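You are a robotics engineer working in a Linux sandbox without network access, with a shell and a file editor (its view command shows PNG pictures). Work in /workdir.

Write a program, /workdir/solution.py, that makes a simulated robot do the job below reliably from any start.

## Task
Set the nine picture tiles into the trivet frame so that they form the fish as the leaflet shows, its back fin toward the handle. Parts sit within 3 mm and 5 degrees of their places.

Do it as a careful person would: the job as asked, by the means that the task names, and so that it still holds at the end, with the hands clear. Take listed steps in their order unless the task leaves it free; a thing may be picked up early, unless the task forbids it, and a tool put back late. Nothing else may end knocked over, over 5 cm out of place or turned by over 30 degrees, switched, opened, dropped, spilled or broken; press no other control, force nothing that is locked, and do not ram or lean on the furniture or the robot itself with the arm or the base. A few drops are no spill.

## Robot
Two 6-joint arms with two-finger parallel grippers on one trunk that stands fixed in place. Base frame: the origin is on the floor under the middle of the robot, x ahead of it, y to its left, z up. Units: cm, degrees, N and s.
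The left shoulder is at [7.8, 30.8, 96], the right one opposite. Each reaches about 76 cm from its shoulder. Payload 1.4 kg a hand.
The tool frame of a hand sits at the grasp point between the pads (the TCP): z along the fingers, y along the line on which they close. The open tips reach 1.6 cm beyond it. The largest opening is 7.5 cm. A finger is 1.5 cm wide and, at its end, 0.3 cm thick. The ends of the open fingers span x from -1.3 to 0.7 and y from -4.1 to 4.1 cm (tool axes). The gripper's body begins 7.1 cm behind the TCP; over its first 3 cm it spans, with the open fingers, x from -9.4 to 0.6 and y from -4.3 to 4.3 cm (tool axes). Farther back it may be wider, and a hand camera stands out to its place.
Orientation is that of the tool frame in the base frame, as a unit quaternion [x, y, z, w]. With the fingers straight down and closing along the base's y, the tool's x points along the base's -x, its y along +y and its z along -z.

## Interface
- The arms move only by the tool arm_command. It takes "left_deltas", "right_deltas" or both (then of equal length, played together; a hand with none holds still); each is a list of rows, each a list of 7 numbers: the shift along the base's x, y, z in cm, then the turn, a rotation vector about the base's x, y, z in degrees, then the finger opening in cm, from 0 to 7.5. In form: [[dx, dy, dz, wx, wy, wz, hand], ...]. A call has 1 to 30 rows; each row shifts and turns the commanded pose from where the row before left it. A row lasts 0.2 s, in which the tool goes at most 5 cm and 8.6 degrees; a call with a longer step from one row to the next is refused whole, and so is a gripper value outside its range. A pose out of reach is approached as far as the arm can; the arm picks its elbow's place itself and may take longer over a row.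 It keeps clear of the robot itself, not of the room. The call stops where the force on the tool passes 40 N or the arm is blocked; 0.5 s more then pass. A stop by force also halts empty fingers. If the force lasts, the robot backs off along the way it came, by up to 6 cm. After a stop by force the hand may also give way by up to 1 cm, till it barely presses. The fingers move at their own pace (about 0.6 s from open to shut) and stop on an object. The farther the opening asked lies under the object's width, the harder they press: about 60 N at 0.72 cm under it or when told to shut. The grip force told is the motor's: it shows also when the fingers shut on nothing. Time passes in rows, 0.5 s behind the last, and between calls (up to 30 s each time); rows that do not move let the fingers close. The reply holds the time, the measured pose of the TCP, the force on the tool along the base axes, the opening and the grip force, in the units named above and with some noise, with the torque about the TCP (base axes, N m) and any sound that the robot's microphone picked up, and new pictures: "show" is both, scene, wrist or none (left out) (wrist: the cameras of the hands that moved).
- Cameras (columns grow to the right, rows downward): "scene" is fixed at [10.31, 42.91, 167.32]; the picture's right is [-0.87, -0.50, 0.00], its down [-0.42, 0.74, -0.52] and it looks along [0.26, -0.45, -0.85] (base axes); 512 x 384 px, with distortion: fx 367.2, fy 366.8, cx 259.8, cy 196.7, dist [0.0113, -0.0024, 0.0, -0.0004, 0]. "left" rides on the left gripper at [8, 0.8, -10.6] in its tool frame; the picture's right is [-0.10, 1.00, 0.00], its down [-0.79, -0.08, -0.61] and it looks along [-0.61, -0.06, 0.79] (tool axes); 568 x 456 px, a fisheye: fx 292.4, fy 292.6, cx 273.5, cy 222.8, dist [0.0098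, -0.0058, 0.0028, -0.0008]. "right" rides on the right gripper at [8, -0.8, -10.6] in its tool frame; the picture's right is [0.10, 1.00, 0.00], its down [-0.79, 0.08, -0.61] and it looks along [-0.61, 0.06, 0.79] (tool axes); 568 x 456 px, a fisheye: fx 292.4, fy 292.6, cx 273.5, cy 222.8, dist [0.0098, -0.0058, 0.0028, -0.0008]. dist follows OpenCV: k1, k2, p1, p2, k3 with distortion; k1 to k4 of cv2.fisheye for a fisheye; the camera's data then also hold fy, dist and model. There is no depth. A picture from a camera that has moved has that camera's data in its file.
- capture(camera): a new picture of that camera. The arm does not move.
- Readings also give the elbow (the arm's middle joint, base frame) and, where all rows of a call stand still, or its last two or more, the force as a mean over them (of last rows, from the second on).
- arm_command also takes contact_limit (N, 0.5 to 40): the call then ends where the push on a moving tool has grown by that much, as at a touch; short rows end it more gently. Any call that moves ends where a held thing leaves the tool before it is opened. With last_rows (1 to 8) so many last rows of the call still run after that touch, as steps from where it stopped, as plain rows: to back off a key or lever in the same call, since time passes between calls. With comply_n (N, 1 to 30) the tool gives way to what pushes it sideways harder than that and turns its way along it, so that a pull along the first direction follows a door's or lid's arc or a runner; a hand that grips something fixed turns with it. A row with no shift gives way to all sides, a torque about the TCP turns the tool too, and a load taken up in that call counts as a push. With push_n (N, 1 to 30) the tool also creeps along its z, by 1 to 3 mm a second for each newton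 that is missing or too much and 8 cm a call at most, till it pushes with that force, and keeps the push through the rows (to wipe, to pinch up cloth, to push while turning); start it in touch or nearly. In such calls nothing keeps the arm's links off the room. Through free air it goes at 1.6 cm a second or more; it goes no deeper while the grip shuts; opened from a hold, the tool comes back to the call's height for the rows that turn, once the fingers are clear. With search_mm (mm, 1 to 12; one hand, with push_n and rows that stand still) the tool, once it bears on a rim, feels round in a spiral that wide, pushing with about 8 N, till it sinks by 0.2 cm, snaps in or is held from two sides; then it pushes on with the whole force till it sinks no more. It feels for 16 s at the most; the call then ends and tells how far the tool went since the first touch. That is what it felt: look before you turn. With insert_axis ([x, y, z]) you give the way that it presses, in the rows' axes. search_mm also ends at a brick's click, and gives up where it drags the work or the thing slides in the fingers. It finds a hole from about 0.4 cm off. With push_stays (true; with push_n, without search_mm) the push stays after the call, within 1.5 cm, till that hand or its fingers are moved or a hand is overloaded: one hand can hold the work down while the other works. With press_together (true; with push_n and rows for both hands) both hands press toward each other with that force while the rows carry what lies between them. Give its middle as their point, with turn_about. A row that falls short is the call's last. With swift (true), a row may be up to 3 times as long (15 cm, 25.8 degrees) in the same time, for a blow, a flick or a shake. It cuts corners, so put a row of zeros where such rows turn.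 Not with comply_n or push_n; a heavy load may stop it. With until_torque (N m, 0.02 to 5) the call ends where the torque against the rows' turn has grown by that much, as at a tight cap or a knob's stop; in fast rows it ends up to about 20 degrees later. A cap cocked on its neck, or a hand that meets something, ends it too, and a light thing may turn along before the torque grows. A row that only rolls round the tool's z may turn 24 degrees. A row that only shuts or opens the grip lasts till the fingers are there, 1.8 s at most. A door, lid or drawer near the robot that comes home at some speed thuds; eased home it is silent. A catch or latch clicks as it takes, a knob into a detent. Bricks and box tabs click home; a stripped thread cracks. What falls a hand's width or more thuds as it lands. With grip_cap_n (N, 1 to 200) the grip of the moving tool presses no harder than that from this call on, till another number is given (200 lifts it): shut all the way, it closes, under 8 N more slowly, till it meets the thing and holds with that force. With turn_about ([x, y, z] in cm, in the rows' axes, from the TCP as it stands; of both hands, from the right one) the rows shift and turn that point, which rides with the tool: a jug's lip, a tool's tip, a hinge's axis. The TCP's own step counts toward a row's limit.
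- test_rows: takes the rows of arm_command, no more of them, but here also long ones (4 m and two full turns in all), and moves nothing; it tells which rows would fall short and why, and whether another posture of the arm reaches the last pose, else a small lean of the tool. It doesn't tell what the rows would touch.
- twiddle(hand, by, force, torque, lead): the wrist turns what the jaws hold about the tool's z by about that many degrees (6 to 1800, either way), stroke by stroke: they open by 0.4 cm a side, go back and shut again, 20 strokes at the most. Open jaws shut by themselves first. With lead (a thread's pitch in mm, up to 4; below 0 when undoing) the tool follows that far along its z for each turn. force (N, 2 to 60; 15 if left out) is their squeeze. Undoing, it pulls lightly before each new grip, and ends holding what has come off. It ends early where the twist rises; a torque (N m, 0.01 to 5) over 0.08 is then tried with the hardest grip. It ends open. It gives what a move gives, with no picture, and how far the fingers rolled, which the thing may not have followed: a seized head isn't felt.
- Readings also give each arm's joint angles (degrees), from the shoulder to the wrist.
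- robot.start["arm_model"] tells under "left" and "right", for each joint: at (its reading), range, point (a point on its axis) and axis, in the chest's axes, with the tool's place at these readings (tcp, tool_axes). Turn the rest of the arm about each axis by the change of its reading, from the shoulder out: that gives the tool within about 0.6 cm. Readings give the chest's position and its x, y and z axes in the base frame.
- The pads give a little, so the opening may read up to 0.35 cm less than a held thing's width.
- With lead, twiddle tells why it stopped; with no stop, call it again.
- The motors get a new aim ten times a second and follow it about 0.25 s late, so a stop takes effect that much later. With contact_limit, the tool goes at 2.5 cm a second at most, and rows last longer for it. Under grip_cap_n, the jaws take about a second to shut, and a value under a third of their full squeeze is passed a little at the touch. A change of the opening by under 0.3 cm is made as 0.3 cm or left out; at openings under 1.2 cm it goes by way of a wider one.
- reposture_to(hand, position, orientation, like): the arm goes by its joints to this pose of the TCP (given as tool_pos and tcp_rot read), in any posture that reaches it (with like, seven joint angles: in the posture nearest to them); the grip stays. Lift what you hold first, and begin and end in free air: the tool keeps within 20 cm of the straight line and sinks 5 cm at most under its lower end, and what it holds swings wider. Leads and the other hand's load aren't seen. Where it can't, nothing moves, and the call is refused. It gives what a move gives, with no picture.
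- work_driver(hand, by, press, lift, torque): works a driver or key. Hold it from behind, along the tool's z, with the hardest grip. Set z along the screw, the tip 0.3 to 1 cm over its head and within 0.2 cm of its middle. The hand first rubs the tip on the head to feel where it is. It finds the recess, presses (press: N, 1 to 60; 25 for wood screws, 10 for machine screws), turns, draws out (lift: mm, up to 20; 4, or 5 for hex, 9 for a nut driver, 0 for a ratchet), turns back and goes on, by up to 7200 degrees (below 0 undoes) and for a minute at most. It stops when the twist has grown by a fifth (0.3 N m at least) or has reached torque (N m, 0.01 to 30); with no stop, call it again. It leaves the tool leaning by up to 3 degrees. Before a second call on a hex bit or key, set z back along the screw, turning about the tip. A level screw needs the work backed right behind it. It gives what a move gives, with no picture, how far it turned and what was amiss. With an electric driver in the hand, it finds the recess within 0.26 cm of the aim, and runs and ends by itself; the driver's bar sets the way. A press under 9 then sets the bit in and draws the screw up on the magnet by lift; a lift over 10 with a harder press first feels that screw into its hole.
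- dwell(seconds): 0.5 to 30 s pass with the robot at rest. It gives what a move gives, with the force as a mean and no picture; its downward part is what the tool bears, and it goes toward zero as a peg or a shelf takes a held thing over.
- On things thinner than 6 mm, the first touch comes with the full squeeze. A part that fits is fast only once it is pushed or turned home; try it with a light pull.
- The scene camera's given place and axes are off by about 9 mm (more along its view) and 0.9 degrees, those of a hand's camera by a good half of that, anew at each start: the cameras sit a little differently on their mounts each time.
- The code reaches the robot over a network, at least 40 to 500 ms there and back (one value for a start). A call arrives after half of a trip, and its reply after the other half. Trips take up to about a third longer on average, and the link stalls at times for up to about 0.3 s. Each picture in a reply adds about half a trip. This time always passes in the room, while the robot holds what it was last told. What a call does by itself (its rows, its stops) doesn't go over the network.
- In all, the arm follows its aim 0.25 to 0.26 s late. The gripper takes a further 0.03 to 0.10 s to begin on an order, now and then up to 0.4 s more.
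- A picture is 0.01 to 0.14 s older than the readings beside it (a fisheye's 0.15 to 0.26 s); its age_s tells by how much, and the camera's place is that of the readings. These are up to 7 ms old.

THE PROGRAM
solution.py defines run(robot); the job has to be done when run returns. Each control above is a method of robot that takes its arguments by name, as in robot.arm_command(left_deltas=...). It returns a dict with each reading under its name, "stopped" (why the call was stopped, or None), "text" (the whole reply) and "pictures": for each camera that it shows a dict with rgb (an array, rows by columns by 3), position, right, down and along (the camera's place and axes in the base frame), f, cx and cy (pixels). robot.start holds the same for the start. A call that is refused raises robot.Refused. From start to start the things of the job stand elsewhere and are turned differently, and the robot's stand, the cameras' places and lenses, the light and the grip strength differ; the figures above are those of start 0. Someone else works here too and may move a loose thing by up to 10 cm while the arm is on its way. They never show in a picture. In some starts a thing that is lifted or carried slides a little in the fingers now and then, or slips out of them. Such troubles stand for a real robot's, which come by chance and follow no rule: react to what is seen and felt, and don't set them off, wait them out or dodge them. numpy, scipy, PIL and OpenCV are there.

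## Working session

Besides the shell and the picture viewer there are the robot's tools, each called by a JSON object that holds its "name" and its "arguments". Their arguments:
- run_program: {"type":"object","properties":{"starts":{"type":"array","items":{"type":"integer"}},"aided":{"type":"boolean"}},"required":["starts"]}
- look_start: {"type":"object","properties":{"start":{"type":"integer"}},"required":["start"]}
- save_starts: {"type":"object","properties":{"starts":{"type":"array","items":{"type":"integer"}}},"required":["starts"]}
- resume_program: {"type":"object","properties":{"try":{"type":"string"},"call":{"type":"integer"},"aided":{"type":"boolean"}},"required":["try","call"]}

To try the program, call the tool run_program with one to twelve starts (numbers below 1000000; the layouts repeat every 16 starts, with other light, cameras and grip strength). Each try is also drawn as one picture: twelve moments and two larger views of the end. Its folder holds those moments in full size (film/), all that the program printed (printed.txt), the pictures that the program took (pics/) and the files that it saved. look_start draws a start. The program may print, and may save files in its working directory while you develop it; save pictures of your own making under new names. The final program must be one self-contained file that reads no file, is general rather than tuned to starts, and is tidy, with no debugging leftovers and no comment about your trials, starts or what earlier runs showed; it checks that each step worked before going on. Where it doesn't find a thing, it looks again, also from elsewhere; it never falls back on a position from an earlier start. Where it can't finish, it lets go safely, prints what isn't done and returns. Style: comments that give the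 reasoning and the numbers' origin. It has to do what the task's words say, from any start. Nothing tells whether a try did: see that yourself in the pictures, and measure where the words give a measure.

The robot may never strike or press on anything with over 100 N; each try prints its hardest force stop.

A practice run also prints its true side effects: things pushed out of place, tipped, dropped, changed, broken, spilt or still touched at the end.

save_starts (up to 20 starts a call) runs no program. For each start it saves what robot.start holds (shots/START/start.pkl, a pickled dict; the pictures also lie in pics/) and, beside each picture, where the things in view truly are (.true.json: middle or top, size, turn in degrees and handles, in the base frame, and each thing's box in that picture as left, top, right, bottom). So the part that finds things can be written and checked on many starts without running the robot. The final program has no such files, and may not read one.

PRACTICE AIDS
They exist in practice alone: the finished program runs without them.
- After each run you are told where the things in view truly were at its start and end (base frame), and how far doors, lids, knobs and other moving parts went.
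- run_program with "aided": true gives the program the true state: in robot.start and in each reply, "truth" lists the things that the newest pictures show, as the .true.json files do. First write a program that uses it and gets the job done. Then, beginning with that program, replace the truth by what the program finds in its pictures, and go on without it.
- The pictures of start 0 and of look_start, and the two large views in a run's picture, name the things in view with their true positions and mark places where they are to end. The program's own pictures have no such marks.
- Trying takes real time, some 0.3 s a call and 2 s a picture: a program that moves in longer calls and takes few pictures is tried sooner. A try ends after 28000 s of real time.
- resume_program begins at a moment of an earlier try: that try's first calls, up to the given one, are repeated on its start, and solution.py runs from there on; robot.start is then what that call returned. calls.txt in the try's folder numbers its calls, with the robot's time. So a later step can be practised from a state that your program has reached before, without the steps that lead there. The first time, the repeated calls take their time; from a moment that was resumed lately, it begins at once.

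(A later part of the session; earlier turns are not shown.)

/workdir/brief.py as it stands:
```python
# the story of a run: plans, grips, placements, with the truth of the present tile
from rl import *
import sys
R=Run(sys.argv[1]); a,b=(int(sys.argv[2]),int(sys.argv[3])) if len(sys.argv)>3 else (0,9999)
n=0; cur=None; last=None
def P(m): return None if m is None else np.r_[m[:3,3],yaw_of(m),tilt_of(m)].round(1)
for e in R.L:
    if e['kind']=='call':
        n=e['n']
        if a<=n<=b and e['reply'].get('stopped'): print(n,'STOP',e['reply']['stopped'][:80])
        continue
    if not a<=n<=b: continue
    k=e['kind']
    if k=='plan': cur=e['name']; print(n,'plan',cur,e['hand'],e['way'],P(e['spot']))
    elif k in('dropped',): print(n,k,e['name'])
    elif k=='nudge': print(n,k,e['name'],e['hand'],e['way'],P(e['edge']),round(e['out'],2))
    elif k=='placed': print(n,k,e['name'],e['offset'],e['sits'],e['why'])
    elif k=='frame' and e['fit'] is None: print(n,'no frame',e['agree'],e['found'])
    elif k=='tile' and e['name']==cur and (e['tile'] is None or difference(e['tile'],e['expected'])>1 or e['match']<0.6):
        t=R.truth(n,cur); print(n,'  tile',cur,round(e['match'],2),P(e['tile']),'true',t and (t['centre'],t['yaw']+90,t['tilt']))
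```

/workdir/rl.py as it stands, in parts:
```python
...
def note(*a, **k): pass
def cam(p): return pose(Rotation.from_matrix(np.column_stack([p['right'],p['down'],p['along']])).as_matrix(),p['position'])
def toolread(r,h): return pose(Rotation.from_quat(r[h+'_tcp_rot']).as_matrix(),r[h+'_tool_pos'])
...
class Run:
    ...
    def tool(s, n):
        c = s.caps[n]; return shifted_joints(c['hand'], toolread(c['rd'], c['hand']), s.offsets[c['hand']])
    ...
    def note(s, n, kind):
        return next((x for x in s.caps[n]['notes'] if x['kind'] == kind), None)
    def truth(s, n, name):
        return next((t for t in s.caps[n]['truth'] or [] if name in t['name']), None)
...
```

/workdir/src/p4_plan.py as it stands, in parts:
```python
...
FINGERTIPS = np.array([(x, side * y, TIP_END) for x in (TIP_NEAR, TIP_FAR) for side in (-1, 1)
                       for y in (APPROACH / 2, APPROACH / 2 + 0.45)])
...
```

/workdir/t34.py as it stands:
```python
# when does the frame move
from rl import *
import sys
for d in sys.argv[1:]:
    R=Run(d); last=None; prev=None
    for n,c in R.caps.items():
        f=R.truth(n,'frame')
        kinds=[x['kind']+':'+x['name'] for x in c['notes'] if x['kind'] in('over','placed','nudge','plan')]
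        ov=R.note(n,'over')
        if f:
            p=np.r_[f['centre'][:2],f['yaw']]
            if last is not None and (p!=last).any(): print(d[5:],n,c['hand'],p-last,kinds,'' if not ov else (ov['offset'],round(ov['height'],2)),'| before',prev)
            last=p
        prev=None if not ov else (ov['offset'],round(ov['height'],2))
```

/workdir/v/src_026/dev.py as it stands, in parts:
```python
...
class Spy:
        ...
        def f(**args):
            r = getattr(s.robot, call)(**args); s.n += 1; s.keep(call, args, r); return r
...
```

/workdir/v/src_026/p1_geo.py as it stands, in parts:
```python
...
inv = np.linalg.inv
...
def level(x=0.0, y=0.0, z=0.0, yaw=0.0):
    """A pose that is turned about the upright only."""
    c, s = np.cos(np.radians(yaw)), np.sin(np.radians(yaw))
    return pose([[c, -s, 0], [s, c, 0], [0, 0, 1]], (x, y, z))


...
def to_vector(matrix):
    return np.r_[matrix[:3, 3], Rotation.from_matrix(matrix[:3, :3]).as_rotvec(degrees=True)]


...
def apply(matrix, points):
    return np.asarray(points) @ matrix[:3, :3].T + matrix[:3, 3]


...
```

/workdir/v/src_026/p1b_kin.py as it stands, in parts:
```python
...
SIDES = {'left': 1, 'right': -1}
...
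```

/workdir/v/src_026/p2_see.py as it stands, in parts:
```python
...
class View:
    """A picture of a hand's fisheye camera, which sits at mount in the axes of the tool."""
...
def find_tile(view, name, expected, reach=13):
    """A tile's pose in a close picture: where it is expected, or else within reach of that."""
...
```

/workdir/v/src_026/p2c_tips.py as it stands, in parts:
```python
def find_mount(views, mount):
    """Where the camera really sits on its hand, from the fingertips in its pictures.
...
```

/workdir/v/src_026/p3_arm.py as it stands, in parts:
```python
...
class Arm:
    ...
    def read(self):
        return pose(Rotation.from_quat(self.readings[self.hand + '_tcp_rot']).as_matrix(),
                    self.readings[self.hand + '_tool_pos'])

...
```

{"name": "run_program", "arguments": {"starts": [606,404], "aided": true}}

```text
start 606: the program ran to its end; ended at 513 s after 410 calls; force stops 0; side effects: none; picture: runs/029_start606/film.png
truly, at the start (base frame, cm): teal picture tile middle [31.8, -11.7, 75.7], turned 31.0 degrees; yellow picture tile middle [49.5, 22.3, 75.7], turned 148.0 degrees; blue picture tile middle [34.5, 23.8, 75.7], turned -121.0 degrees; pink picture tile middle [27.2, 3.3, 75.7], turned 88.0 degrees; orange picture tile middle [29.3, 37.9, 75.7], turned -118.0 degrees; green picture tile middle [52.4, -11.0, 75.7], turned -103.0 degrees; purple picture tile middle [26.5, 11.7, 75.7], turned -35.0 degrees; red picture tile middle [59.6, 28.6, 75.7], turned -81.0 degrees; grey picture tile middle [38.3, -22.2, 75.7], turned -21.0 degrees; trivet frame middle [42.8, 7.0, 75.8], turned -90.0 degrees; mould yoke middle [36.5, 62.0, 77.3], turned 0.0 degrees; mould yoke middle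 [43.0, 62.0, 77.3], turned 0.0 degrees; plaster mould half middle [52.1, 62.0, 80.2], turned 90.0 degrees; spares box back clip middle [71.9, 42.0, 83.6], turned to 0.0 degrees (shut 0.0, open 120.0)
truly, at the end (base frame, cm): teal picture tile middle [46.2, 12.2, 76.7], turned -90.0 degrees; yellow picture tile middle [46.2, 7.0, 76.7], turned -90.0 degrees; blue picture tile middle [46.2, 1.8, 76.7], turned -90.0 degrees; pink picture tile middle [41.0, 12.2, 76.7], turned -90.0 degrees; orange picture tile middle [41.0, 7.0, 76.7], turned -90.0 degrees; green picture tile middle [41.1, 1.8, 76.7], turned -90.0 degrees; purple picture tile middle [35.8, 12.2, 76.7], turned -90.0 degrees; red picture tile middle [35.8, 7.0, 76.7], turned -90.0 degrees; grey picture tile middle [35.8, 1.8, 76.7], turned -90.0 degrees; mould yoke middle [36.5, 62.0, 77.3], turned 0.0 degrees; mould yoke middle [43.0, 62.0, 77.3], turned 0.0 degrees; plaster mould half middle [52.1, 62.0, 80.2], turned 90.0 degrees; clamp bar middle [29.0, 80.0, 75.8], turned -90.0 degrees
truly, parts that move: spares box back clip turns from 0 (shut) to 120 (open) degrees: 0 at the start, 0 to 0 on the way, 0 at the end
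Setting the green tile: the green tile is not in the fingers.
All nine tiles are seated.

start 404: the program ran to its end; ended at 456 s after 363 calls; force stops 0; side effects: none; picture: runs/029_start404/film.png
truly, at the start (base frame, cm): teal picture tile middle [51.1, -17.2, 75.7], turned 0.0 degrees; yellow picture tile middle [47.8, 31.3, 75.7], turned -24.0 degrees; blue picture tile middle [21.8, 27.1, 75.7], turned -44.0 degrees; pink picture tile middle [34.2, -17.0, 75.7], turned -106.0 degrees; orange picture tile middle [36.9, 27.7, 75.7], turned -170.0 degrees; green picture tile middle [46.3, -6.1, 75.7], turned 82.0 degrees; purple picture tile middle [23.5, -10.2, 75.7], turned -98.0 degrees; red picture tile middle [43.3, 39.5, 75.7], turned -161.0 degrees; grey picture tile middle [31.6, -2.8, 75.7], turned -9.0 degrees; trivet frame middle [37.8, 12.0, 75.8], turned -90.0 degrees; leaflet middle [63.6, 12.3, 88.3], turned -87.0 degrees; spares box back clip middle [66.9, 47.0, 83.6], turned to 0.0 degrees (shut 0.0, open 120.0)
truly, at the end (base frame, cm): teal picture tile middle [41.2, 17.2, 76.7], turned -90.0 degrees; yellow picture tile middle [41.2, 11.9, 76.7], turned -90.0 degrees; blue picture tile middle [41.1, 6.8, 76.7], turned -90.0 degrees; pink picture tile middle [36.0, 17.2, 76.7], turned -90.0 degrees; orange picture tile middle [36.0, 12.0, 76.7], turned -90.0 degrees; green picture tile middle [36.0, 6.8, 76.7], turned -90.0 degrees; purple picture tile middle [30.8, 17.2, 76.7], turned -90.0 degrees; red picture tile middle [30.8, 12.0, 76.7], turned -90.0 degrees; grey picture tile middle [30.8, 6.8, 76.7], turned -90.0 degrees; mould yoke middle [31.5, 67.0, 77.3], turned 0.0 degrees; mould yoke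 middle [38.0, 67.0, 77.3], turned 0.0 degrees; plaster mould half middle [47.1, 67.0, 80.2], turned 90.0 degrees; trivet frame middle [37.8, 12.0, 75.8], turned -90.0 degrees
truly, parts that move: spares box back clip turns from 0 (shut) to 120 (open) degrees: 0 at the start, 0 to 0 on the way, 0 at the end
All nine tiles are seated.
```

```bash
cd /workdir && ls runs/028_start606 runs/028_start606/film; head -c 1500 runs/028_start606/calls.txt; echo; sed -n '40,44p' runs/028_start606/calls.txt | cut -c1-400; ls runs/028_start606/pics | head -12; ls runs/028_start606/pics | wc -l; cat runs/028_start606/pics/$(ls runs/028_start606/pics | grep json | sed -n 12p) | head -c 800
```

```text
runs/028_start606:
calls.txt
film
film.png
pics
printed.txt
solution.py

runs/028_start606/film:
00_0s.png
01_23s.png
02_59s.png
03_75s.png
04_97s.png
05_122s.png
06_153s.png
07_193s.png
08_241s.png
09_284s.png
10_352s.png
11_426s.png
1 2.0 s arm_command
2 5.2 s arm_command
3 7.1 s arm_command
4 8.2 s dwell
5 8.4 s capture
6 9.9 s arm_command
7 11.1 s dwell
8 11.3 s capture
9 12.9 s arm_command
10 14.1 s dwell
11 14.2 s capture
12 17.2 s arm_command
13 19.1 s arm_command
14 20.3 s dwell
15 20.4 s capture
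16 22.0 s arm_command
17 23.2 s dwell
18 23.4 s capture
19 25.0 s arm_command
20 26.3 s dwell
21 26.5 s capture
22 29.5 s arm_command
23 48.0 s arm_command
24 49.2 s dwell
25 49.4 s capture
26 51.3 s arm_command
27 52.5 s dwell
28 53.7 s dwell
29 53.9 s capture
30 55.4 s arm_command
31 56.3 s arm_command
32 57.5 s dwell
33 57.6 s capture
34 59.1 s arm_command
35 60.2 s arm_command
36 61.1 s arm_command
37 65.0 s arm_command
38 66.2 s dwell
39 66.4 s capture
40 67.9 s arm_command
41 68.8 s arm_command
42 70.0 s dwell
43 70.2 s capture
44 71.8 s arm_command
45 72.7 s arm_command
46 73.6 s arm_command
47 74.5 s arm_command
48 75.3 s arm_command
49 76.5 s dwell
50 76.8 s capture
51 77.9 s arm_command
52 79.0 s arm_command
53 79.9 s arm_command
54 80.8 s arm_command
55 81.8 s arm_command
56 82.7 s arm_command
57 83.8 s dwell
58 84.0 s capture
59 85.2 s arm_command
60 86.1 s arm_command
61 87.0 s arm_command
62 87.8 s arm_command
63 88.7 s arm_command
64 89.9 s dwell
65 90.1 s capture
66 91.7 s arm_command
67 92.6 s arm_command
68 93.8 s dwell
69 93.9 s capture
70 95.8 s arm_command
71 97.0 s dwell
72 97.2 s capture
73 99.2 s arm_command
74 100.1 s arm_command
75 101.3 s dwell
76 101.5 s capture
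77 103.0 s arm_c
40 67.9 s arm_command
41 68.8 s arm_command
42 70.0 s dwell
43 70.2 s capture
44 71.8 s arm_command
000_left.json
000_left.png
000_right.json
000_right.png
000_scene.json
000_scene.png
006_left.json
006_left.png
010_left.json
010_left.png
013_left.json
013_left.png
160
{"position": [23.49, -15.75, 87.89], "right": [-0.3712, 0.9282, -0.024], "down": [0.7023, 0.2975, 0.6467], "along": [0.6075, 0.2232, -0.7624], "f": 292.4, "cx": 273.5, "cy": 222.8, "fy": 292.6, "dist": [0.0098, -0.0058, 0.0028, -0.0008], "model": "fisheye", "age_s": 0.213}
```

```bash
cd /workdir && export OMP_NUM_THREADS=1 OPENBLAS_NUM_THREADS=1; python t34.py runs/02[679]_start* | cut -c1-220; for d in runs/02[679]_start*; do python brief.py $d | grep -E "nudge|False" | sed "s|^|${d:5} |" | cut -c1-150; done
```

```text
026_start38 393 right [0.  0.1 0. ] ['placed:grey']  | before (array([-0.04, -0.04,  0.82,  0.14, -0.07, -0.11]), np.float64(1.06))
026_start33 435 placed grey [-0.03  0.03  0.4  -3.   -5.08 -0.61] False [ 0.73  0.13 24.89]
026_start36 380 placed grey [ 0.07  0.13  0.34 -5.28 -2.67 -0.37] False [ 0.67  0.14 26.68]
026_start39 410 placed red [-0.25 -0.15  0.65 -2.15 -1.04 -0.86] False [ 0.78  0.18 24.9 ]
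027_start44 396 placed grey [ 0.1   0.07 -0.    0.83 -6.88 -0.7 ] False [ 0.32  0.19 25.1 ]
```

```bash
cd /workdir && cat > solution.py <<'E'
def run(robot):
    seen = {}
    for reply in [robot.start] + [robot.capture(camera=c) for c in ('scene', 'left', 'right')]:
        for t in reply.get('truth') or []:
            if 'frame' in t['name'] or ('tile' in t['name'] and t['centre'][2] > 76): seen[t['name'][:7]] = (t['centre'], t['yaw'], t.get('tilt'))
    print(seen)
E
python - <<'E'
import json,glob
fs=sorted(glob.glob('/workdir/runs/028_start606/pics/*.json'),key=lambda f:int(f.split('/')[-1].split('_')[0]))[3:]
caps=[int(l.split()[0]) for l in open('/workdir/runs/028_start606/calls.txt') if 'capture' in l]
print(' | '.join(f"{n}{f.split('_')[-1][0]} "+','.join('%.1f'%v for v in json.load(open(f))['position']) for n,f in zip(caps,fs)))
E
```

```text
5l 19.2,28.1,108.4 | 8l 27.5,26.7,104.7 | 11l 26.7,19.3,101.7 | 15r 19.4,-27.9,108.4 | 18r 27.1,-26.6,104.3 | 21r 27.0,-19.2,102.0 | 25l 24.4,-15.4,92.2 | 29l 23.5,-15.9,89.6 | 33l 23.5,-15.8,87.9 | 39l 47.6,18.4,93.0 | 43l 46.6,19.5,91.2 | 50l 46.6,19.2,89.6 | 58l 47.0,19.2,89.4 | 65l 47.0,19.3,89.4 | 69l 46.9,19.3,92.5 | 72l 55.4,28.4,92.8 | 76l 54.9,27.9,89.7 | 80l 54.8,27.7,87.9 | 86l 37.5,6.8,92.0 | 89l 37.6,7.4,90.5 | 98l 37.8,7.9,89.3 | 102l 37.8,7.9,91.6 | 105l 26.9,29.1,91.3 | 109l 26.6,29.0,87.8 | 115l 26.6,29.0,86.1 | 120l 36.5,2.1,90.7 | 123l 36.4,2.0,89.5 | 129l 36.3,2.1,88.5 | 133l 36.5,2.1,90.3 | 136l 28.3,10.0,92.7 | 140l 28.0,9.5,90.1 | 145l 27.8,9.3,88.2 | 151l 39.6,3.7,92.2 | 155l 39.5,4.0,91.2 | 160l 39.4,4.0,90.0 | 164l 39.5,3.9,91.8 | 167l 23.0,42.0,93.0 | 171l 22.8,42.5,89.5 | 176l 22.8,42.3,87.8 | 181l 32.9,7.1,91.9 | 185l 32.6,7.9,90.3 | 190l 32.6,8.0,89.8 | 194l 32.8,8.0,91.5 | 198r 49.0,-19.8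,91.5 | 201r 49.3,-19.6,88.9 | 205r 49.2,-19.6,86.7 | 211r 39.7,-7.1,91.7 | 216r 40.0,-6.7,90.3 | 220r 39.9,-6.7,89.2 | 228r 39.8,-6.7,88.9 | 232r 39.8,-6.7,91.2 | 237l 20.5,5.3,91.7 | 241l 20.3,5.1,89.6 | 245l 20.4,5.1,87.6 | 250l 27.8,13.1,91.9 | 254l 27.8,12.8,91.1 | 262l 27.6,12.7,89.4 | 267l 28.0,13.1,89.6 | 271l 27.9,13.0,89.5 | 275l 27.9,12.9,92.1 | 278l 48.4,27.0,89.4 | 282l 48.3,27.2,86.5 | 288l 48.2,27.5,84.6 | 294l 24.2,7.2,89.2 | 298l 24.9,7.7,88.2 | 306l 24.9,7.5,87.4 | 310l 24.9,7.7,87.5 | 314l 25.0,7.5,89.5 | 318r 34.8,-29.3,92.6 | 322r 34.2,-28.9,89.4 | 327r 34.2,-29.0,88.0 | 331r 34.3,-28.9,87.6 | 336r 27.7,3.0,92.5 | 340r 28.5,2.6,92.2 | 348r 28.6,2.5,90.8 | 352r 28.7,2.5,93.0 | 356l 32.0,15.5,101.6
```

{"name": "resume_program", "arguments": {"try": "028_start606", "call": 194, "aided": true}}

```text
start 606: the program ran to its end; ended at 232 s after 3 calls; force stops 0; side effects: none; picture: runs/030_start606/film.png
truly, at the start (base frame, cm): teal picture tile middle [31.8, -11.7, 75.7], turned 31.0 degrees; yellow picture tile middle [49.5, 22.3, 75.7], turned 148.0 degrees; blue picture tile middle [34.5, 23.8, 75.7], turned -121.0 degrees; pink picture tile middle [27.2, 3.3, 75.7], turned 88.0 degrees; orange picture tile middle [29.3, 37.9, 75.7], turned -118.0 degrees; green picture tile middle [52.4, -11.0, 75.7], turned -103.0 degrees; purple picture tile middle [26.5, 11.7, 75.7], turned -35.0 degrees; red picture tile middle [59.6, 28.6, 75.7], turned -81.0 degrees; grey picture tile middle [38.3, -22.2, 75.7], turned -21.0 degrees; trivet frame middle [42.8, 7.0, 75.8], turned -90.0 degrees; mould yoke middle [36.5, 62.0, 77.3], turned 0.0 degrees; mould yoke middle [43.0, 62.0, 77.3], turned 0.0 degrees;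 plaster mould half middle [52.1, 62.0, 80.2], turned 90.0 degrees; spares box back clip middle [71.9, 42.0, 83.6], turned to 0.0 degrees (shut 0.0, open 120.0)
truly, at the end (base frame, cm): teal picture tile middle [46.2, 12.5, 76.7], turned -89.0 degrees; yellow picture tile middle [46.2, 7.3, 76.7], turned -89.0 degrees; blue picture tile middle [46.3, 2.1, 76.7], turned -90.0 degrees; pink picture tile middle [41.0, 12.5, 76.7], turned -89.0 degrees; orange picture tile middle [41.1, 7.2, 76.7], turned -89.0 degrees; green picture tile middle [52.4, -11.0, 75.7], turned -103.0 degrees; purple picture tile middle [26.5, 11.7, 75.7], turned -35.0 degrees; red picture tile middle [59.6, 28.6, 75.7], turned -81.0 degrees; grey picture tile middle [38.3, -22.2, 75.7], turned -21.0 degrees; trivet frame middle [42.8, 7.3, 75.8], turned -89.0 degrees; leaflet middle [70.5, 1.3, 88.3], turned -94.0 degrees
truly, parts that move: spares box back clip turns from 0 (shut) to 120 (open) degrees: 0 at the start, 0 to 0 on the way, 0 at the end
{'teal pi': ([46.2, 12.5, 76.7], -89.0, 0), 'yellow ': ([46.2, 7.3, 76.7], -89.0, 0), 'blue pi': ([46.3, 2.1, 76.7], -90.0, 0), 'pink pi': ([41.0, 12.5, 76.7], -89.0, 0), 'orange ': ([41.1, 7.2, 76.7], -89.0, 0), 'trivet ': ([42.8, 7.3, 75.8], -89.0, 0)}
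```

{"name": "resume_program", "arguments": {"try": "028_start606", "call": 102, "aided": true}}

```text
start 606: the program ran to its end; ended at 130 s after 3 calls; force stops 0; side effects: none; picture: runs/031_start606/film.png
truly, at the start (base frame, cm): teal picture tile middle [31.8, -11.7, 75.7], turned 31.0 degrees; yellow picture tile middle [49.5, 22.3, 75.7], turned 148.0 degrees; blue picture tile middle [34.5, 23.8, 75.7], turned -121.0 degrees; pink picture tile middle [27.2, 3.3, 75.7], turned 88.0 degrees; orange picture tile middle [29.3, 37.9, 75.7], turned -118.0 degrees; green picture tile middle [52.4, -11.0, 75.7], turned -103.0 degrees; purple picture tile middle [26.5, 11.7, 75.7], turned -35.0 degrees; red picture tile middle [59.6, 28.6, 75.7], turned -81.0 degrees; grey picture tile middle [38.3, -22.2, 75.7], turned -21.0 degrees; trivet frame middle [42.8, 7.0, 75.8], turned -90.0 degrees; mould yoke middle [36.5, 62.0, 77.3], turned 0.0 degrees; mould yoke middle [43.0, 62.0, 77.3], turned 0.0 degrees; plaster mould half middle [52.1, 62.0, 80.2], turned 90.0 degrees; spares box back clip middle [71.9, 42.0, 83.6], turned to 0.0 degrees (shut 0.0, open 120.0)
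truly, at the end (base frame, cm): teal picture tile middle [46.2, 12.5, 76.7], turned -89.0 degrees; yellow picture tile middle [46.2, 7.3, 76.7], turned -89.0 degrees; blue picture tile middle [34.5, 23.8, 75.7], turned -121.0 degrees; pink picture tile middle [27.2, 3.3, 75.7], turned 88.0 degrees; green picture tile middle [52.4, -11.0, 75.7], turned -103.0 degrees; purple picture tile middle [26.5, 11.7, 75.7], turned -35.0 degrees; red picture tile middle [59.6, 28.6, 75.7], turned -81.0 degrees; grey picture tile middle [38.3, -22.2, 75.7], turned -21.0 degrees; trivet frame middle [42.8, 7.3, 75.8], turned -89.0 degrees; leaflet middle [70.5, 1.3, 88.3], turned -94.0 degrees; spares box back clip middle [71.9, 42.0, 83.6], turned to 0.0 degrees (shut 0.0, open 120.0)
truly, parts that move: spares box back clip turns from 0 (shut) to 120 (open) degrees: 0 at the start, 0 to 0 on the way, 0 at the end
{'teal pi': ([46.2, 12.5, 76.7], -89.0, 0), 'yellow ': ([46.2, 7.3, 76.7], -89.0, 0), 'trivet ': ([42.8, 7.3, 75.8], -89.0, 0)}
```

{"name": "resume_program", "arguments": {"try": "028_start606", "call": 65, "aided": true}}

```text
start 606: the program ran to its end; ended at 91 s after 3 calls; force stops 0; side effects: tv teal is still touched; picture: runs/032_start606/film.png
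truly, at the start (base frame, cm): teal picture tile middle [31.8, -11.7, 75.7], turned 31.0 degrees; yellow picture tile middle [49.5, 22.3, 75.7], turned 148.0 degrees; blue picture tile middle [34.5, 23.8, 75.7], turned -121.0 degrees; pink picture tile middle [27.2, 3.3, 75.7], turned 88.0 degrees; orange picture tile middle [29.3, 37.9, 75.7], turned -118.0 degrees; green picture tile middle [52.4, -11.0, 75.7], turned -103.0 degrees; purple picture tile middle [26.5, 11.7, 75.7], turned -35.0 degrees; red picture tile middle [59.6, 28.6, 75.7], turned -81.0 degrees; grey picture tile middle [38.3, -22.2, 75.7], turned -21.0 degrees; trivet frame middle [42.8, 7.0, 75.8], turned -90.0 degrees; mould yoke middle [36.5, 62.0, 77.3], turned 0.0 degrees; mould yoke middle [43.0, 62.0, 77.3], turned 0.0 degrees; plaster mould half middle [52.1, 62.0, 80.2], turned 90.0 degrees; spares box back clip middle [71.9, 42.0, 83.6], turned to 0.0 degrees (shut 0.0, open 120.0)
truly, at the end (base frame, cm): teal picture tile middle [46.3, 12.1, 77.2], turned -90.0 degrees; yellow picture tile middle [49.5, 22.3, 75.7], turned 148.0 degrees; blue picture tile middle [34.5, 23.8, 75.7], turned -121.0 degrees; pink picture tile middle [27.2, 3.3, 75.7], turned 88.0 degrees; green picture tile middle [52.4, -11.0, 75.7], turned -103.0 degrees; purple picture tile middle [26.5, 11.7, 75.7], turned -35.0 degrees; red picture tile middle [59.6, 28.6, 75.7], turned -81.0 degrees; grey picture tile middle [38.3, -22.2, 75.7], turned -21.0 degrees; trivet frame middle [42.8, 7.0, 75.8], turned -90.0 degrees; leaflet middle [70.5, 1.3, 88.3], turned -94.0 degrees; spares box back clip middle [71.9, 42.0, 83.6], turned to 0.0 degrees (shut 0.0, open 120.0); black kidney rib middle [79.0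, 42.1, 76.3]
truly, parts that move: spares box back clip turns from 0 (shut) to 120 (open) degrees: 0 at the start, 0 to 0 on the way, 0 at the end
{'teal pi': ([46.3, 12.1, 77.2], -90.0, 1), 'trivet ': ([42.8, 7.0, 75.8], -90.0, 0)}
```

{"name": "resume_program", "arguments": {"try": "028_start606", "call": 89, "aided": true}}

```text
start 606: the program ran to its end; ended at 118 s after 3 calls; force stops 0; side effects: tv yellow is still touched; picture: runs/033_start606/film.png
truly, at the start (base frame, cm): teal picture tile middle [31.8, -11.7, 75.7], turned 31.0 degrees; yellow picture tile middle [49.5, 22.3, 75.7], turned 148.0 degrees; blue picture tile middle [34.5, 23.8, 75.7], turned -121.0 degrees; pink picture tile middle [27.2, 3.3, 75.7], turned 88.0 degrees; orange picture tile middle [29.3, 37.9, 75.7], turned -118.0 degrees; green picture tile middle [52.4, -11.0, 75.7], turned -103.0 degrees; purple picture tile middle [26.5, 11.7, 75.7], turned -35.0 degrees; red picture tile middle [59.6, 28.6, 75.7], turned -81.0 degrees; grey picture tile middle [38.3, -22.2, 75.7], turned -21.0 degrees; trivet frame middle [42.8, 7.0, 75.8], turned -90.0 degrees; mould yoke middle [36.5, 62.0, 77.3], turned 0.0 degrees; mould yoke middle [43.0, 62.0, 77.3], turned 0.0 degrees; plaster mould half middle [52.1, 62.0, 80.2], turned 90.0 degrees; spares box back clip middle [71.9, 42.0, 83.6], turned to 0.0 degrees (shut 0.0, open 120.0)
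truly, at the end (base frame, cm): teal picture tile middle [46.2, 12.2, 76.7], turned -89.0 degrees; yellow picture tile middle [46.2, 6.9, 79.2], turned -91.0 degrees; blue picture tile middle [34.5, 23.8, 75.7], turned -121.0 degrees; pink picture tile middle [27.2, 3.3, 75.7], turned 88.0 degrees; green picture tile middle [52.4, -11.0, 75.7], turned -103.0 degrees; purple picture tile middle [26.5, 11.7, 75.7], turned -35.0 degrees; red picture tile middle [59.6, 28.6, 75.7], turned -81.0 degrees; grey picture tile middle [38.3, -22.2, 75.7], turned -21.0 degrees; trivet frame middle [42.8, 7.0, 75.8], turned -90.0 degrees; leaflet middle [70.5, 1.3, 88.3], turned -94.0 degrees; spares box back clip middle [71.9, 42.0, 83.6], turned to 0.0 degrees (shut 0.0, open 120.0)
truly, parts that move: spares box back clip turns from 0 (shut) to 120 (open) degrees: 0 at the start, 0 to 0 on the way, 0 at the end
{'teal pi': ([46.2, 12.2, 76.7], -89.0, 0), 'yellow ': ([46.2, 6.9, 79.2], -91.0, 2), 'trivet ': ([42.8, 7.0, 75.8], -90.0, 0)}
```

```bash
cd /workdir && python - <<'E'
import glob,cv2,numpy as np
fs=sorted(glob.glob('/workdir/runs/028_start606/pics/*.png'),key=lambda f:int(f.split('/')[-1].split('_')[0]))[3:]
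caps=[int(l.split()[0]) for l in open('/workdir/runs/028_start606/calls.txt') if 'capture' in l]
d=dict(zip(caps,fs)); ims=[]
for n in (58,65,69,89,98,102):
    im=cv2.imread(d[n])[60:400,80:490].copy(); cv2.putText(im,str(n),(5,20),0,0.7,(0,0,255),2); ims.append(im)
cv2.imwrite('pics/m606.png',np.vstack([np.hstack(ims[:3]),np.hstack(ims[3:])]))
E
```

```text
(no output)
```

View /workdir/pics/m606.png

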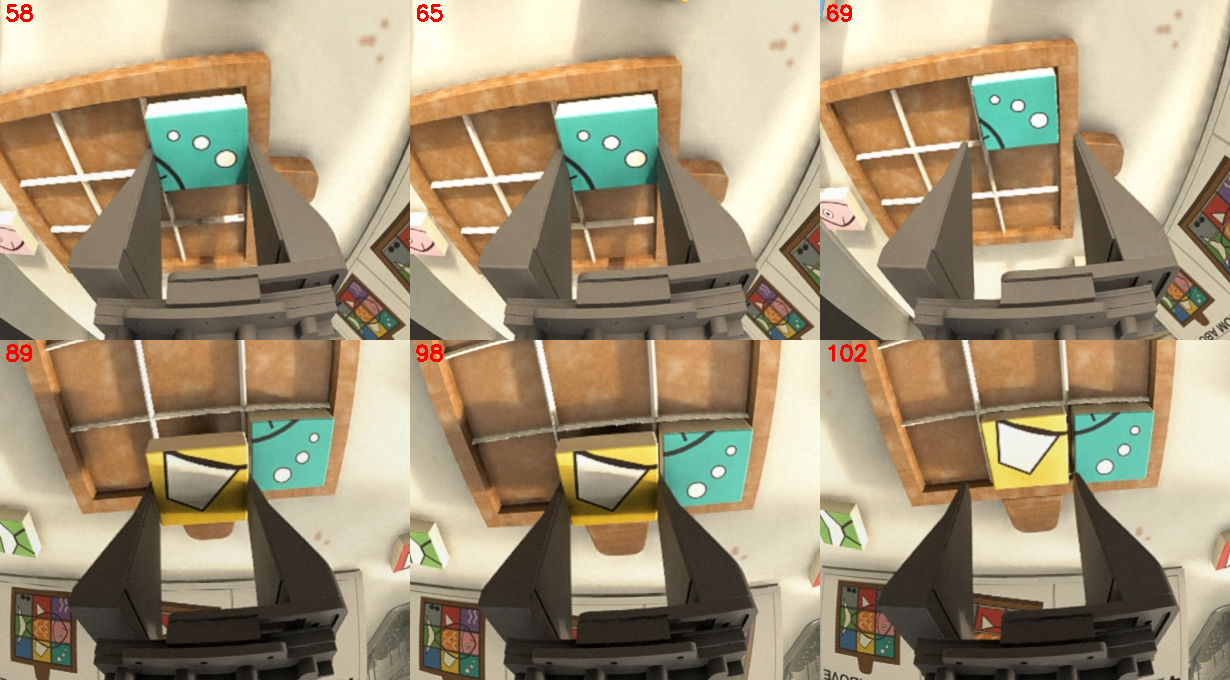

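{"name": "resume_program", "arguments": {"try": "028_start606", "call": 98, "aided": true}}

```text
start 606: the program ran to its end; ended at 126 s after 3 calls; force stops 0; side effects: tv yellow is still touched; picture: runs/034_start606/film.png
truly, at the start (base frame, cm): teal picture tile middle [31.8, -11.7, 75.7], turned 31.0 degrees; yellow picture tile middle [49.5, 22.3, 75.7], turned 148.0 degrees; blue picture tile middle [34.5, 23.8, 75.7], turned -121.0 degrees; pink picture tile middle [27.2, 3.3, 75.7], turned 88.0 degrees; orange picture tile middle [29.3, 37.9, 75.7], turned -118.0 degrees; green picture tile middle [52.4, -11.0, 75.7], turned -103.0 degrees; purple picture tile middle [26.5, 11.7, 75.7], turned -35.0 degrees; red picture tile middle [59.6, 28.6, 75.7], turned -81.0 degrees; grey picture tile middle [38.3, -22.2, 75.7], turned -21.0 degrees; trivet frame middle [42.8, 7.0, 75.8], turned -90.0 degrees; mould yoke middle [36.5, 62.0, 77.3], turned 0.0 degrees; mould yoke middle [43.0, 62.0, 77.3], turned 0.0 degrees; plaster mould half middle [52.1, 62.0, 80.2], turned 90.0 degrees; spares box back clip middle [71.9, 42.0, 83.6], turned to 0.0 degrees (shut 0.0, open 120.0)
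truly, at the end (base frame, cm): teal picture tile middle [46.2, 12.2, 76.7], turned -89.0 degrees; yellow picture tile middle [46.3, 7.0, 78.1], turned -91.0 degrees; blue picture tile middle [34.5, 23.8, 75.7], turned -121.0 degrees; pink picture tile middle [27.2, 3.3, 75.7], turned 88.0 degrees; green picture tile middle [52.4, -11.0, 75.7], turned -103.0 degrees; purple picture tile middle [26.5, 11.7, 75.7], turned -35.0 degrees; red picture tile middle [59.6, 28.6, 75.7], turned -81.0 degrees; grey picture tile middle [38.3, -22.2, 75.7], turned -21.0 degrees; trivet frame middle [42.8, 7.0, 75.8], turned -90.0 degrees; leaflet middle [70.5, 1.3, 88.3], turned -94.0 degrees; spares box back clip middle [71.9, 42.0, 83.6], turned to 0.0 degrees (shut 0.0, open 120.0)
truly, parts that move: spares box back clip turns from 0 (shut) to 120 (open) degrees: 0 at the start, 0 to 0 on the way, 0 at the end
{'teal pi': ([46.2, 12.2, 76.7], -89.0, 0), 'yellow ': ([46.3, 7.0, 78.1], -91.0, 2), 'trivet ': ([42.8, 7.0, 75.8], -90.0, 0)}
```

```bash
cd /workdir && export OMP_NUM_THREADS=1 OPENBLAS_NUM_THREADS=1; cat > t40.py <<'E'
# at each release: planned height, seen height, true height; fingertip clearance; result
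from rl import *
import sys
rows=[]
for d in sys.argv[1:]:
    R=Run(d); ns=list(R.caps); way=None; seated=[]
    for i,n in enumerate(ns[:-1]):
        pl=R.note(n,'plan')
        if pl: way=pl['way']
        ov=R.note(n,'over'); nx=R.note(ns[i+1],'placed')
        if not ov or not nx: continue
        t=R.truth(n,ov['name']); 
        if not t: continue
        tile=R.note(n,'tile')['tile']; tips=apply(inv(tile)@R.tool(n),FINGERTIPS)[:,2].min()
        rows.append((ov['height'],ov['offset'][2],t['centre'][2]-76.75,tips,way[1],way[2],nx['sits'],len(R.note(n,'frame')['seated'])))
a=np.array(rows,float); over=a[:,0]>0.8
print(len(a),'releases; over tile',over.sum(),'sits',a[:,6].mean())
for nm,m in (('over tile',over),('free',~over)):
    b=a[m]; print(nm,'plan',b[:,0].mean().round(2),'seen-plan',(b[:,1]-b[:,0]).mean().round(2),(b[:,1]-b[:,0]).std().round(2),'true-seen',(b[:,2]-b[:,1]).mean().round(2),(b[:,2]-b[:,1]).std().round(2),'true h pct',np.percentile(b[:,2],[0,5,50,95,100]),'tip clearance pct',np.percentile(b[:,2]+b[:,3],[0,2,5,25,50,95,100]))
for lean in range(0,46,5):
    b=a[a[:,4]==lean]
    if len(b): print(lean,len(b),'true-seen',(b[:,2]-b[:,1]).mean().round(2),(b[:,2]-b[:,1]).std().round(2),'tips',b[:,3].mean().round(2),b[:,3].std().round(2))
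for k in range(9):
    b=a[a[:,7]==k]; print('seated',k,len(b),'true-seen',(b[:,2]-b[:,1]).mean().round(2),(b[:,2]-b[:,1]).std().round(2))
E
python t40.py runs/02[3679]_start*
```

```text
Traceback (most recent call last):
  File "/workdir/t40.py", line 15, in <module>
    rows.append((ov['height'],ov['offset'][2],t['centre'][2]-76.75,tips,way[1],way[2],nx['sits'],len(R.note(n,'frame')['seated'])))
                                                                        ~~~^^^
TypeError: 'NoneType' object is not subscriptable
```

```bash
cd /workdir && export OMP_NUM_THREADS=1 OPENBLAS_NUM_THREADS=1; python - <<'E'
s=open('t40.py').read()
s=s.replace("""        pl=R.note(n,'plan')
        if pl: way=pl['way']
""","""        k=next(j for j,e in enumerate(R.L) if e.get('n')==n); way=next((e['way'] for e in R.L[k::-1] if e['kind']=='plan'),None)
""")
open('t40.py','w').write(s)
E
python t40.py runs/02[3679]_start*
cat > solution.py <<'E'
def run(robot):
    r = robot.start
    print({k: r[k] for k in r if k.startswith('left') and 'joint' not in k and 'elbow' not in k})
    seen = {}
    for reply in [robot.start] + [robot.capture(camera=c) for c in ('scene', 'left')]:
        for t in reply.get('truth') or []:
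            if 'frame' in t['name'] or ('tile' in t['name'] and t['centre'][2] > 76): seen[t['name'][:7]] = (t['centre'], t['yaw'], t.get('tilt'))
    print(seen)
E
sed -n 96,103p runs/028_start606/calls.txt
```

```text
216 releases; over tile 150 sits 0.9953703703703703
over tile plan 1.19 seen-plan -0.0 0.09 true-seen 0.01 0.06 true h pct [0.85 0.95 1.15 1.45 1.55] tip clearance pct [0.03 0.24 0.27 0.38 0.43 0.61 0.75]
free plan 0.71 seen-plan -0.01 0.1 true-seen 0.02 0.07 true h pct [0.45 0.55 0.75 0.93 1.05] tip clearance pct [-0.36 -0.31 -0.29 -0.16 -0.01  0.24  0.46]
0 91 true-seen -0.01 0.08 tips -0.76 0.12
5 21 true-seen 0.02 0.04 tips -0.75 0.1
10 27 true-seen 0.02 0.05 tips -0.73 0.1
15 23 true-seen 0.01 0.04 tips -0.74 0.11
20 26 true-seen 0.03 0.04 tips -0.73 0.1
25 22 true-seen 0.05 0.04 tips -0.72 0.11
30 4 true-seen 0.03 0.02 tips -0.74 0.06
35 2 true-seen 0.03 0.02 tips -0.88 0.04
seated 0 24 true-seen 0.02 0.06
seated 1 24 true-seen 0.01 0.03
seated 2 24 true-seen 0.01 0.05
seated 3 24 true-seen 0.03 0.06
seated 4 24 true-seen 0.02 0.04
seated 5 24 true-seen 0.03 0.06
seated 6 24 true-seen -0.01 0.07
seated 7 24 true-seen 0.01 0.04
seated 8 24 true-seen -0.02 0.11
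96 123.6 s dwell
97 124.8 s dwell
98 125.0 s capture
99 126.8 s arm_command
100 127.7 s arm_command
101 128.8 s dwell
102 129.0 s capture
103 131.2 s arm_command
```

{"name": "resume_program", "arguments": {"try": "028_start606", "call": 99, "aided": true}}

```text
start 606: the program ran to its end; ended at 127 s after 2 calls; force stops 0; side effects: none; picture: runs/035_start606/film.png
truly, at the start (base frame, cm): teal picture tile middle [31.8, -11.7, 75.7], turned 31.0 degrees; yellow picture tile middle [49.5, 22.3, 75.7], turned 148.0 degrees; blue picture tile middle [34.5, 23.8, 75.7], turned -121.0 degrees; pink picture tile middle [27.2, 3.3, 75.7], turned 88.0 degrees; orange picture tile middle [29.3, 37.9, 75.7], turned -118.0 degrees; green picture tile middle [52.4, -11.0, 75.7], turned -103.0 degrees; purple picture tile middle [26.5, 11.7, 75.7], turned -35.0 degrees; red picture tile middle [59.6, 28.6, 75.7], turned -81.0 degrees; grey picture tile middle [38.3, -22.2, 75.7], turned -21.0 degrees; trivet frame middle [42.8, 7.0, 75.8], turned -90.0 degrees; mould yoke middle [36.5, 62.0, 77.3], turned 0.0 degrees; mould yoke middle [43.0, 62.0, 77.3], turned 0.0 degrees; plaster mould half middle [52.1, 62.0, 80.2], turned 90.0 degrees; spares box back clip middle [71.9, 42.0, 83.6], turned to 0.0 degrees (shut 0.0, open 120.0)
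truly, at the end (base frame, cm): teal picture tile middle [46.2, 12.2, 76.7], turned -89.0 degrees; yellow picture tile middle [46.1, 7.0, 76.7], turned -90.0 degrees; blue picture tile middle [34.5, 23.8, 75.7], turned -121.0 degrees; pink picture tile middle [27.2, 3.3, 75.7], turned 88.0 degrees; green picture tile middle [52.4, -11.0, 75.7], turned -103.0 degrees; purple picture tile middle [26.5, 11.7, 75.7], turned -35.0 degrees; red picture tile middle [59.6, 28.6, 75.7], turned -81.0 degrees; grey picture tile middle [38.3, -22.2, 75.7], turned -21.0 degrees; trivet frame middle [42.8, 7.0, 75.8], turned -90.0 degrees; leaflet middle [70.5, 1.3, 88.3], turned -94.0 degrees; spares box back clip middle [71.9, 42.0, 83.6], turned to 0.0 degrees (shut 0.0, open 120.0)
truly, parts that move: spares box back clip turns from 0 (shut) to 120 (open) degrees: 0 at the start, 0 to 0 on the way, 0 at the end
{'left_tool_pos': [46.74, 6.14, 79.8], 'left_tcp_rot': [0.032, 0.998, -0.015, 0.05], 'left_ft_force': [-0.9, 0.7, -0.2], 'left_mean force': [-1.84, 1.19, -0.04], 'left_wrist_torque': [0.0, 0.02, -0.02], 'left_opening': 5.61, 'left_grip_force': 0.1}
{'teal pi': ([46.2, 12.2, 76.7], -89.0, 0), 'yellow ': ([46.1, 7.0, 76.7], -90.0, 0), 'trivet ': ([42.8, 7.0, 75.8], -90.0, 0)}
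```

{"name": "resume_program", "arguments": {"try": "028_start606", "call": 100, "aided": true}}

```text
start 606: the program ran to its end; ended at 128 s after 2 calls; force stops 0; side effects: none; picture: runs/036_start606/film.png
truly, at the start (base frame, cm): teal picture tile middle [31.8, -11.7, 75.7], turned 31.0 degrees; yellow picture tile middle [49.5, 22.3, 75.7], turned 148.0 degrees; blue picture tile middle [34.5, 23.8, 75.7], turned -121.0 degrees; pink picture tile middle [27.2, 3.3, 75.7], turned 88.0 degrees; orange picture tile middle [29.3, 37.9, 75.7], turned -118.0 degrees; green picture tile middle [52.4, -11.0, 75.7], turned -103.0 degrees; purple picture tile middle [26.5, 11.7, 75.7], turned -35.0 degrees; red picture tile middle [59.6, 28.6, 75.7], turned -81.0 degrees; grey picture tile middle [38.3, -22.2, 75.7], turned -21.0 degrees; trivet frame middle [42.8, 7.0, 75.8], turned -90.0 degrees; mould yoke middle [36.5, 62.0, 77.3], turned 0.0 degrees; mould yoke middle [43.0, 62.0, 77.3], turned 0.0 degrees; plaster mould half middle [52.1, 62.0, 80.2], turned 90.0 degrees; spares box back clip middle [71.9, 42.0, 83.6], turned to 0.0 degrees (shut 0.0, open 120.0)
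truly, at the end (base frame, cm): teal picture tile middle [46.2, 12.2, 76.7], turned -89.0 degrees; yellow picture tile middle [46.1, 7.0, 76.7], turned -90.0 degrees; blue picture tile middle [34.5, 23.8, 75.7], turned -121.0 degrees; pink picture tile middle [27.2, 3.3, 75.7], turned 88.0 degrees; green picture tile middle [52.4, -11.0, 75.7], turned -103.0 degrees; purple picture tile middle [26.5, 11.7, 75.7], turned -35.0 degrees; red picture tile middle [59.6, 28.6, 75.7], turned -81.0 degrees; grey picture tile middle [38.3, -22.2, 75.7], turned -21.0 degrees; trivet frame middle [42.8, 7.0, 75.8], turned -90.0 degrees; leaflet middle [70.5, 1.3, 88.3], turned -94.0 degrees; spares box back clip middle [71.9, 42.0, 83.6], turned to 0.0 degrees (shut 0.0, open 120.0)
truly, parts that move: spares box back clip turns from 0 (shut) to 120 (open) degrees: 0 at the start, 0 to 0 on the way, 0 at the end
{'left_tool_pos': [46.7, 6.28, 81.59], 'left_tcp_rot': [0.032, 0.998, -0.012, 0.045], 'left_ft_force': [4.6, -2.6, -1.1], 'left_wrist_torque': [0.05, 0.02, 0.04], 'left_opening': 5.61, 'left_grip_force': 0.0}
{'teal pi': ([46.2, 12.2, 76.7], -89.0, 0), 'yellow ': ([46.1, 7.0, 76.7], -90.0, 0), 'trivet ': ([42.8, 7.0, 75.8], -90.0, 0)}
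```

```bash
cd /workdir && cat > solution.py <<'E'
def run(robot):
    for k in range(4):
        seen = {}
        for t in robot.capture(camera='left').get('truth') or []:
            if 'frame' in t['name'] or ('tile' in t['name'] and t['centre'][2] > 76): seen[t['name'][:7]] = (t['centre'], t['yaw'])
        r = robot.dwell(seconds=0.5)
        print(r['t'], r['left_tool_pos'], seen)
E
```

```text
(no output)
```

{"name": "resume_program", "arguments": {"try": "028_start606", "call": 100, "aided": true}}

```text
start 606: the program ran to its end; ended at 134 s after 8 calls; force stops 0; side effects: none; picture: runs/037_start606/film.png
truly, at the start (base frame, cm): teal picture tile middle [31.8, -11.7, 75.7], turned 31.0 degrees; yellow picture tile middle [49.5, 22.3, 75.7], turned 148.0 degrees; blue picture tile middle [34.5, 23.8, 75.7], turned -121.0 degrees; pink picture tile middle [27.2, 3.3, 75.7], turned 88.0 degrees; orange picture tile middle [29.3, 37.9, 75.7], turned -118.0 degrees; green picture tile middle [52.4, -11.0, 75.7], turned -103.0 degrees; purple picture tile middle [26.5, 11.7, 75.7], turned -35.0 degrees; red picture tile middle [59.6, 28.6, 75.7], turned -81.0 degrees; grey picture tile middle [38.3, -22.2, 75.7], turned -21.0 degrees; trivet frame middle [42.8, 7.0, 75.8], turned -90.0 degrees; mould yoke middle [36.5, 62.0, 77.3], turned 0.0 degrees; mould yoke middle [43.0, 62.0, 77.3], turned 0.0 degrees; plaster mould half middle [52.1, 62.0, 80.2], turned 90.0 degrees; spares box back clip middle [71.9, 42.0, 83.6], turned to 0.0 degrees (shut 0.0, open 120.0)
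truly, at the end (base frame, cm): teal picture tile middle [46.2, 12.2, 76.7], turned -89.0 degrees; yellow picture tile middle [46.1, 7.0, 76.7], turned -90.0 degrees; blue picture tile middle [34.5, 23.8, 75.7], turned -121.0 degrees; pink picture tile middle [27.2, 3.3, 75.7], turned 88.0 degrees; green picture tile middle [52.4, -11.0, 75.7], turned -103.0 degrees; purple picture tile middle [26.5, 11.7, 75.7], turned -35.0 degrees; red picture tile middle [59.6, 28.6, 75.7], turned -81.0 degrees; grey picture tile middle [38.3, -22.2, 75.7], turned -21.0 degrees; trivet frame middle [42.8, 7.0, 75.8], turned -90.0 degrees; leaflet middle [70.5, 1.3, 88.3], turned -94.0 degrees; spares box back clip middle [71.9, 42.0, 83.6], turned to 0.0 degrees (shut 0.0, open 120.0)
truly, parts that move: spares box back clip turns from 0 (shut) to 120 (open) degrees: 0 at the start, 0 to 0 on the way, 0 at the end
129.2 [46.68, 6.25, 81.56] {'teal pi': ([46.2, 12.2, 76.7], -89.0), 'yellow ': ([46.1, 7.0, 76.7], -90.0), 'trivet ': ([42.8, 7.0, 75.8], -90.0)}
130.7 [46.68, 6.25, 81.57] {'teal pi': ([46.2, 12.2, 76.7], -89.0), 'yellow ': ([46.1, 7.0, 76.7], -90.0), 'trivet ': ([42.8, 7.0, 75.8], -90.0)}
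132.2 [46.69, 6.25, 81.58] {'teal pi': ([46.2, 12.2, 76.7], -89.0), 'yellow ': ([46.1, 7.0, 76.7], -90.0), 'trivet ': ([42.8, 7.0, 75.8], -90.0)}
133.6 [46.69, 6.25, 81.59] {'teal pi': ([46.2, 12.2, 76.7], -89.0), 'yellow ': ([46.1, 7.0, 76.7], -90.0), 'trivet ': ([42.8, 7.0, 75.8], -90.0)}
```

```bash
cd /workdir && export OMP_NUM_THREADS=1 OPENBLAS_NUM_THREADS=1; cat > t41.py <<'E'
# an unaided run's pictures, refitted
from rl import *
import sys
class Plain:
    def __init__(s,d):
        fs=sorted(glob.glob(d+'/pics/*.json'),key=lambda f:int(f.split('/')[-1].split('_')[0]))[3:]
        s.f=dict(zip([int(l.split()[0]) for l in open(d+'/calls.txt') if 'capture' in l],fs))
        st=Run('runs/029_start606').L[0]['reply']
        s.nom={h:inv(toolread(st,h))@cam(st['pictures'][h]) for h in SIDES}
        s.mount={h:find_mount([View(s.pic(n),s.read(n),s.nom[h]) for n in list(s.f)[:6] if s.hand(n)==h],s.nom[h]) for h in SIDES}
    def hand(s,n): return s.f[n].split('_')[-1][:-5]
    def pic(s,n): p=json.load(open(s.f[n])); p['rgb']=cv2.imread(s.f[n][:-4]+'png')[...,::-1]; return p
    def read(s,n): return cam(json.load(open(s.f[n])))@inv(s.nom[s.hand(n)])
    def view(s,n,op=4.7): return View(s.pic(n),s.read(n),s.mount[s.hand(n)],op)
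if __name__=='__main__':
    P=Plain('runs/028_start606')
    print({h:to_vector(inv(P.nom[h])@P.mount[h]) for h in SIDES})
    for n in (86,89,98,102):
        v=P.view(n); tool=P.read(n)
        y=find_tile(v,'yellow',level(tool[0,3],tool[1,3],tool[2,3]-0.9 if n<100 else 77.5),5); t=find_tile(v,'teal',level(46.5,11.5,77.5),5)
        print(n,'tool',tool[:3,3],'yellow in teal',to_vector(inv(t)@y),'tips in yellow',apply(inv(y)@tool,FINGERTIPS)[:,2],'tips in teal',apply(inv(t)@tool,FINGERTIPS)[:,2].min())
E
python t41.py; for r in 031 034 035; do ls runs/${r}_start606/pics | head -8 | tr '\n' ' '; cat runs/${r}_start606/pics/*left.json | cut -c1-40; echo; done
```

```text
{'left': array([-0.42, -0.42, -0.84, -0.  ,  0.  ,  0.  ]), 'right': array([-0.2 , -0.15,  0.36,  0.  ,  0.  ,  0.  ])}
86 tool [46.73  5.82 82.33] yellow in teal [ 0.05 -5.41  4.14  0.7  -0.95 -0.37] tips in yellow [-0.65 -0.64 -0.77 -0.78 -0.6  -0.59 -0.72 -0.73] tips in teal 3.402414535863942
89 tool [46.6   6.12 80.77] yellow in teal [-0.17 -5.38  2.76 -0.45 -0.08 -0.37] tips in yellow [-0.55 -0.54 -0.75 -0.76 -0.52 -0.5  -0.71 -0.73] tips in teal 1.963414827444368
98 tool [46.61  6.26 79.37] yellow in teal [-0.25 -5.26  1.5  -2.41  1.17 -1.4 ] tips in yellow [-0.59 -0.58 -0.78 -0.8  -0.55 -0.53 -0.74 -0.75] tips in teal 0.5595730745398468
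102 tool [46.66  6.25 81.67] yellow in teal [-0.06 -5.27  0.05 -0.62 -0.89  0.37] tips in yellow [2.96 2.99 2.64 2.62 2.98 3.01 2.66 2.64] tips in teal 2.635093545661864
123_left.json 123_left.png 124_scene.json 124_scene.png 125_left.json 125_left.png 126_right.json 126_right.png {"position": [37.84, 7.85, 91.56], "righ

121_left.json 121_left.png 122_scene.json 122_scene.png 123_left.json 123_left.png 124_right.json 124_right.png {"position": [37.8, 7.87, 89.48], "right

124_scene.json 124_scene.png 125_left.json 125_left.png {"position": [37.87, 7.81, 89.62], "righ
```

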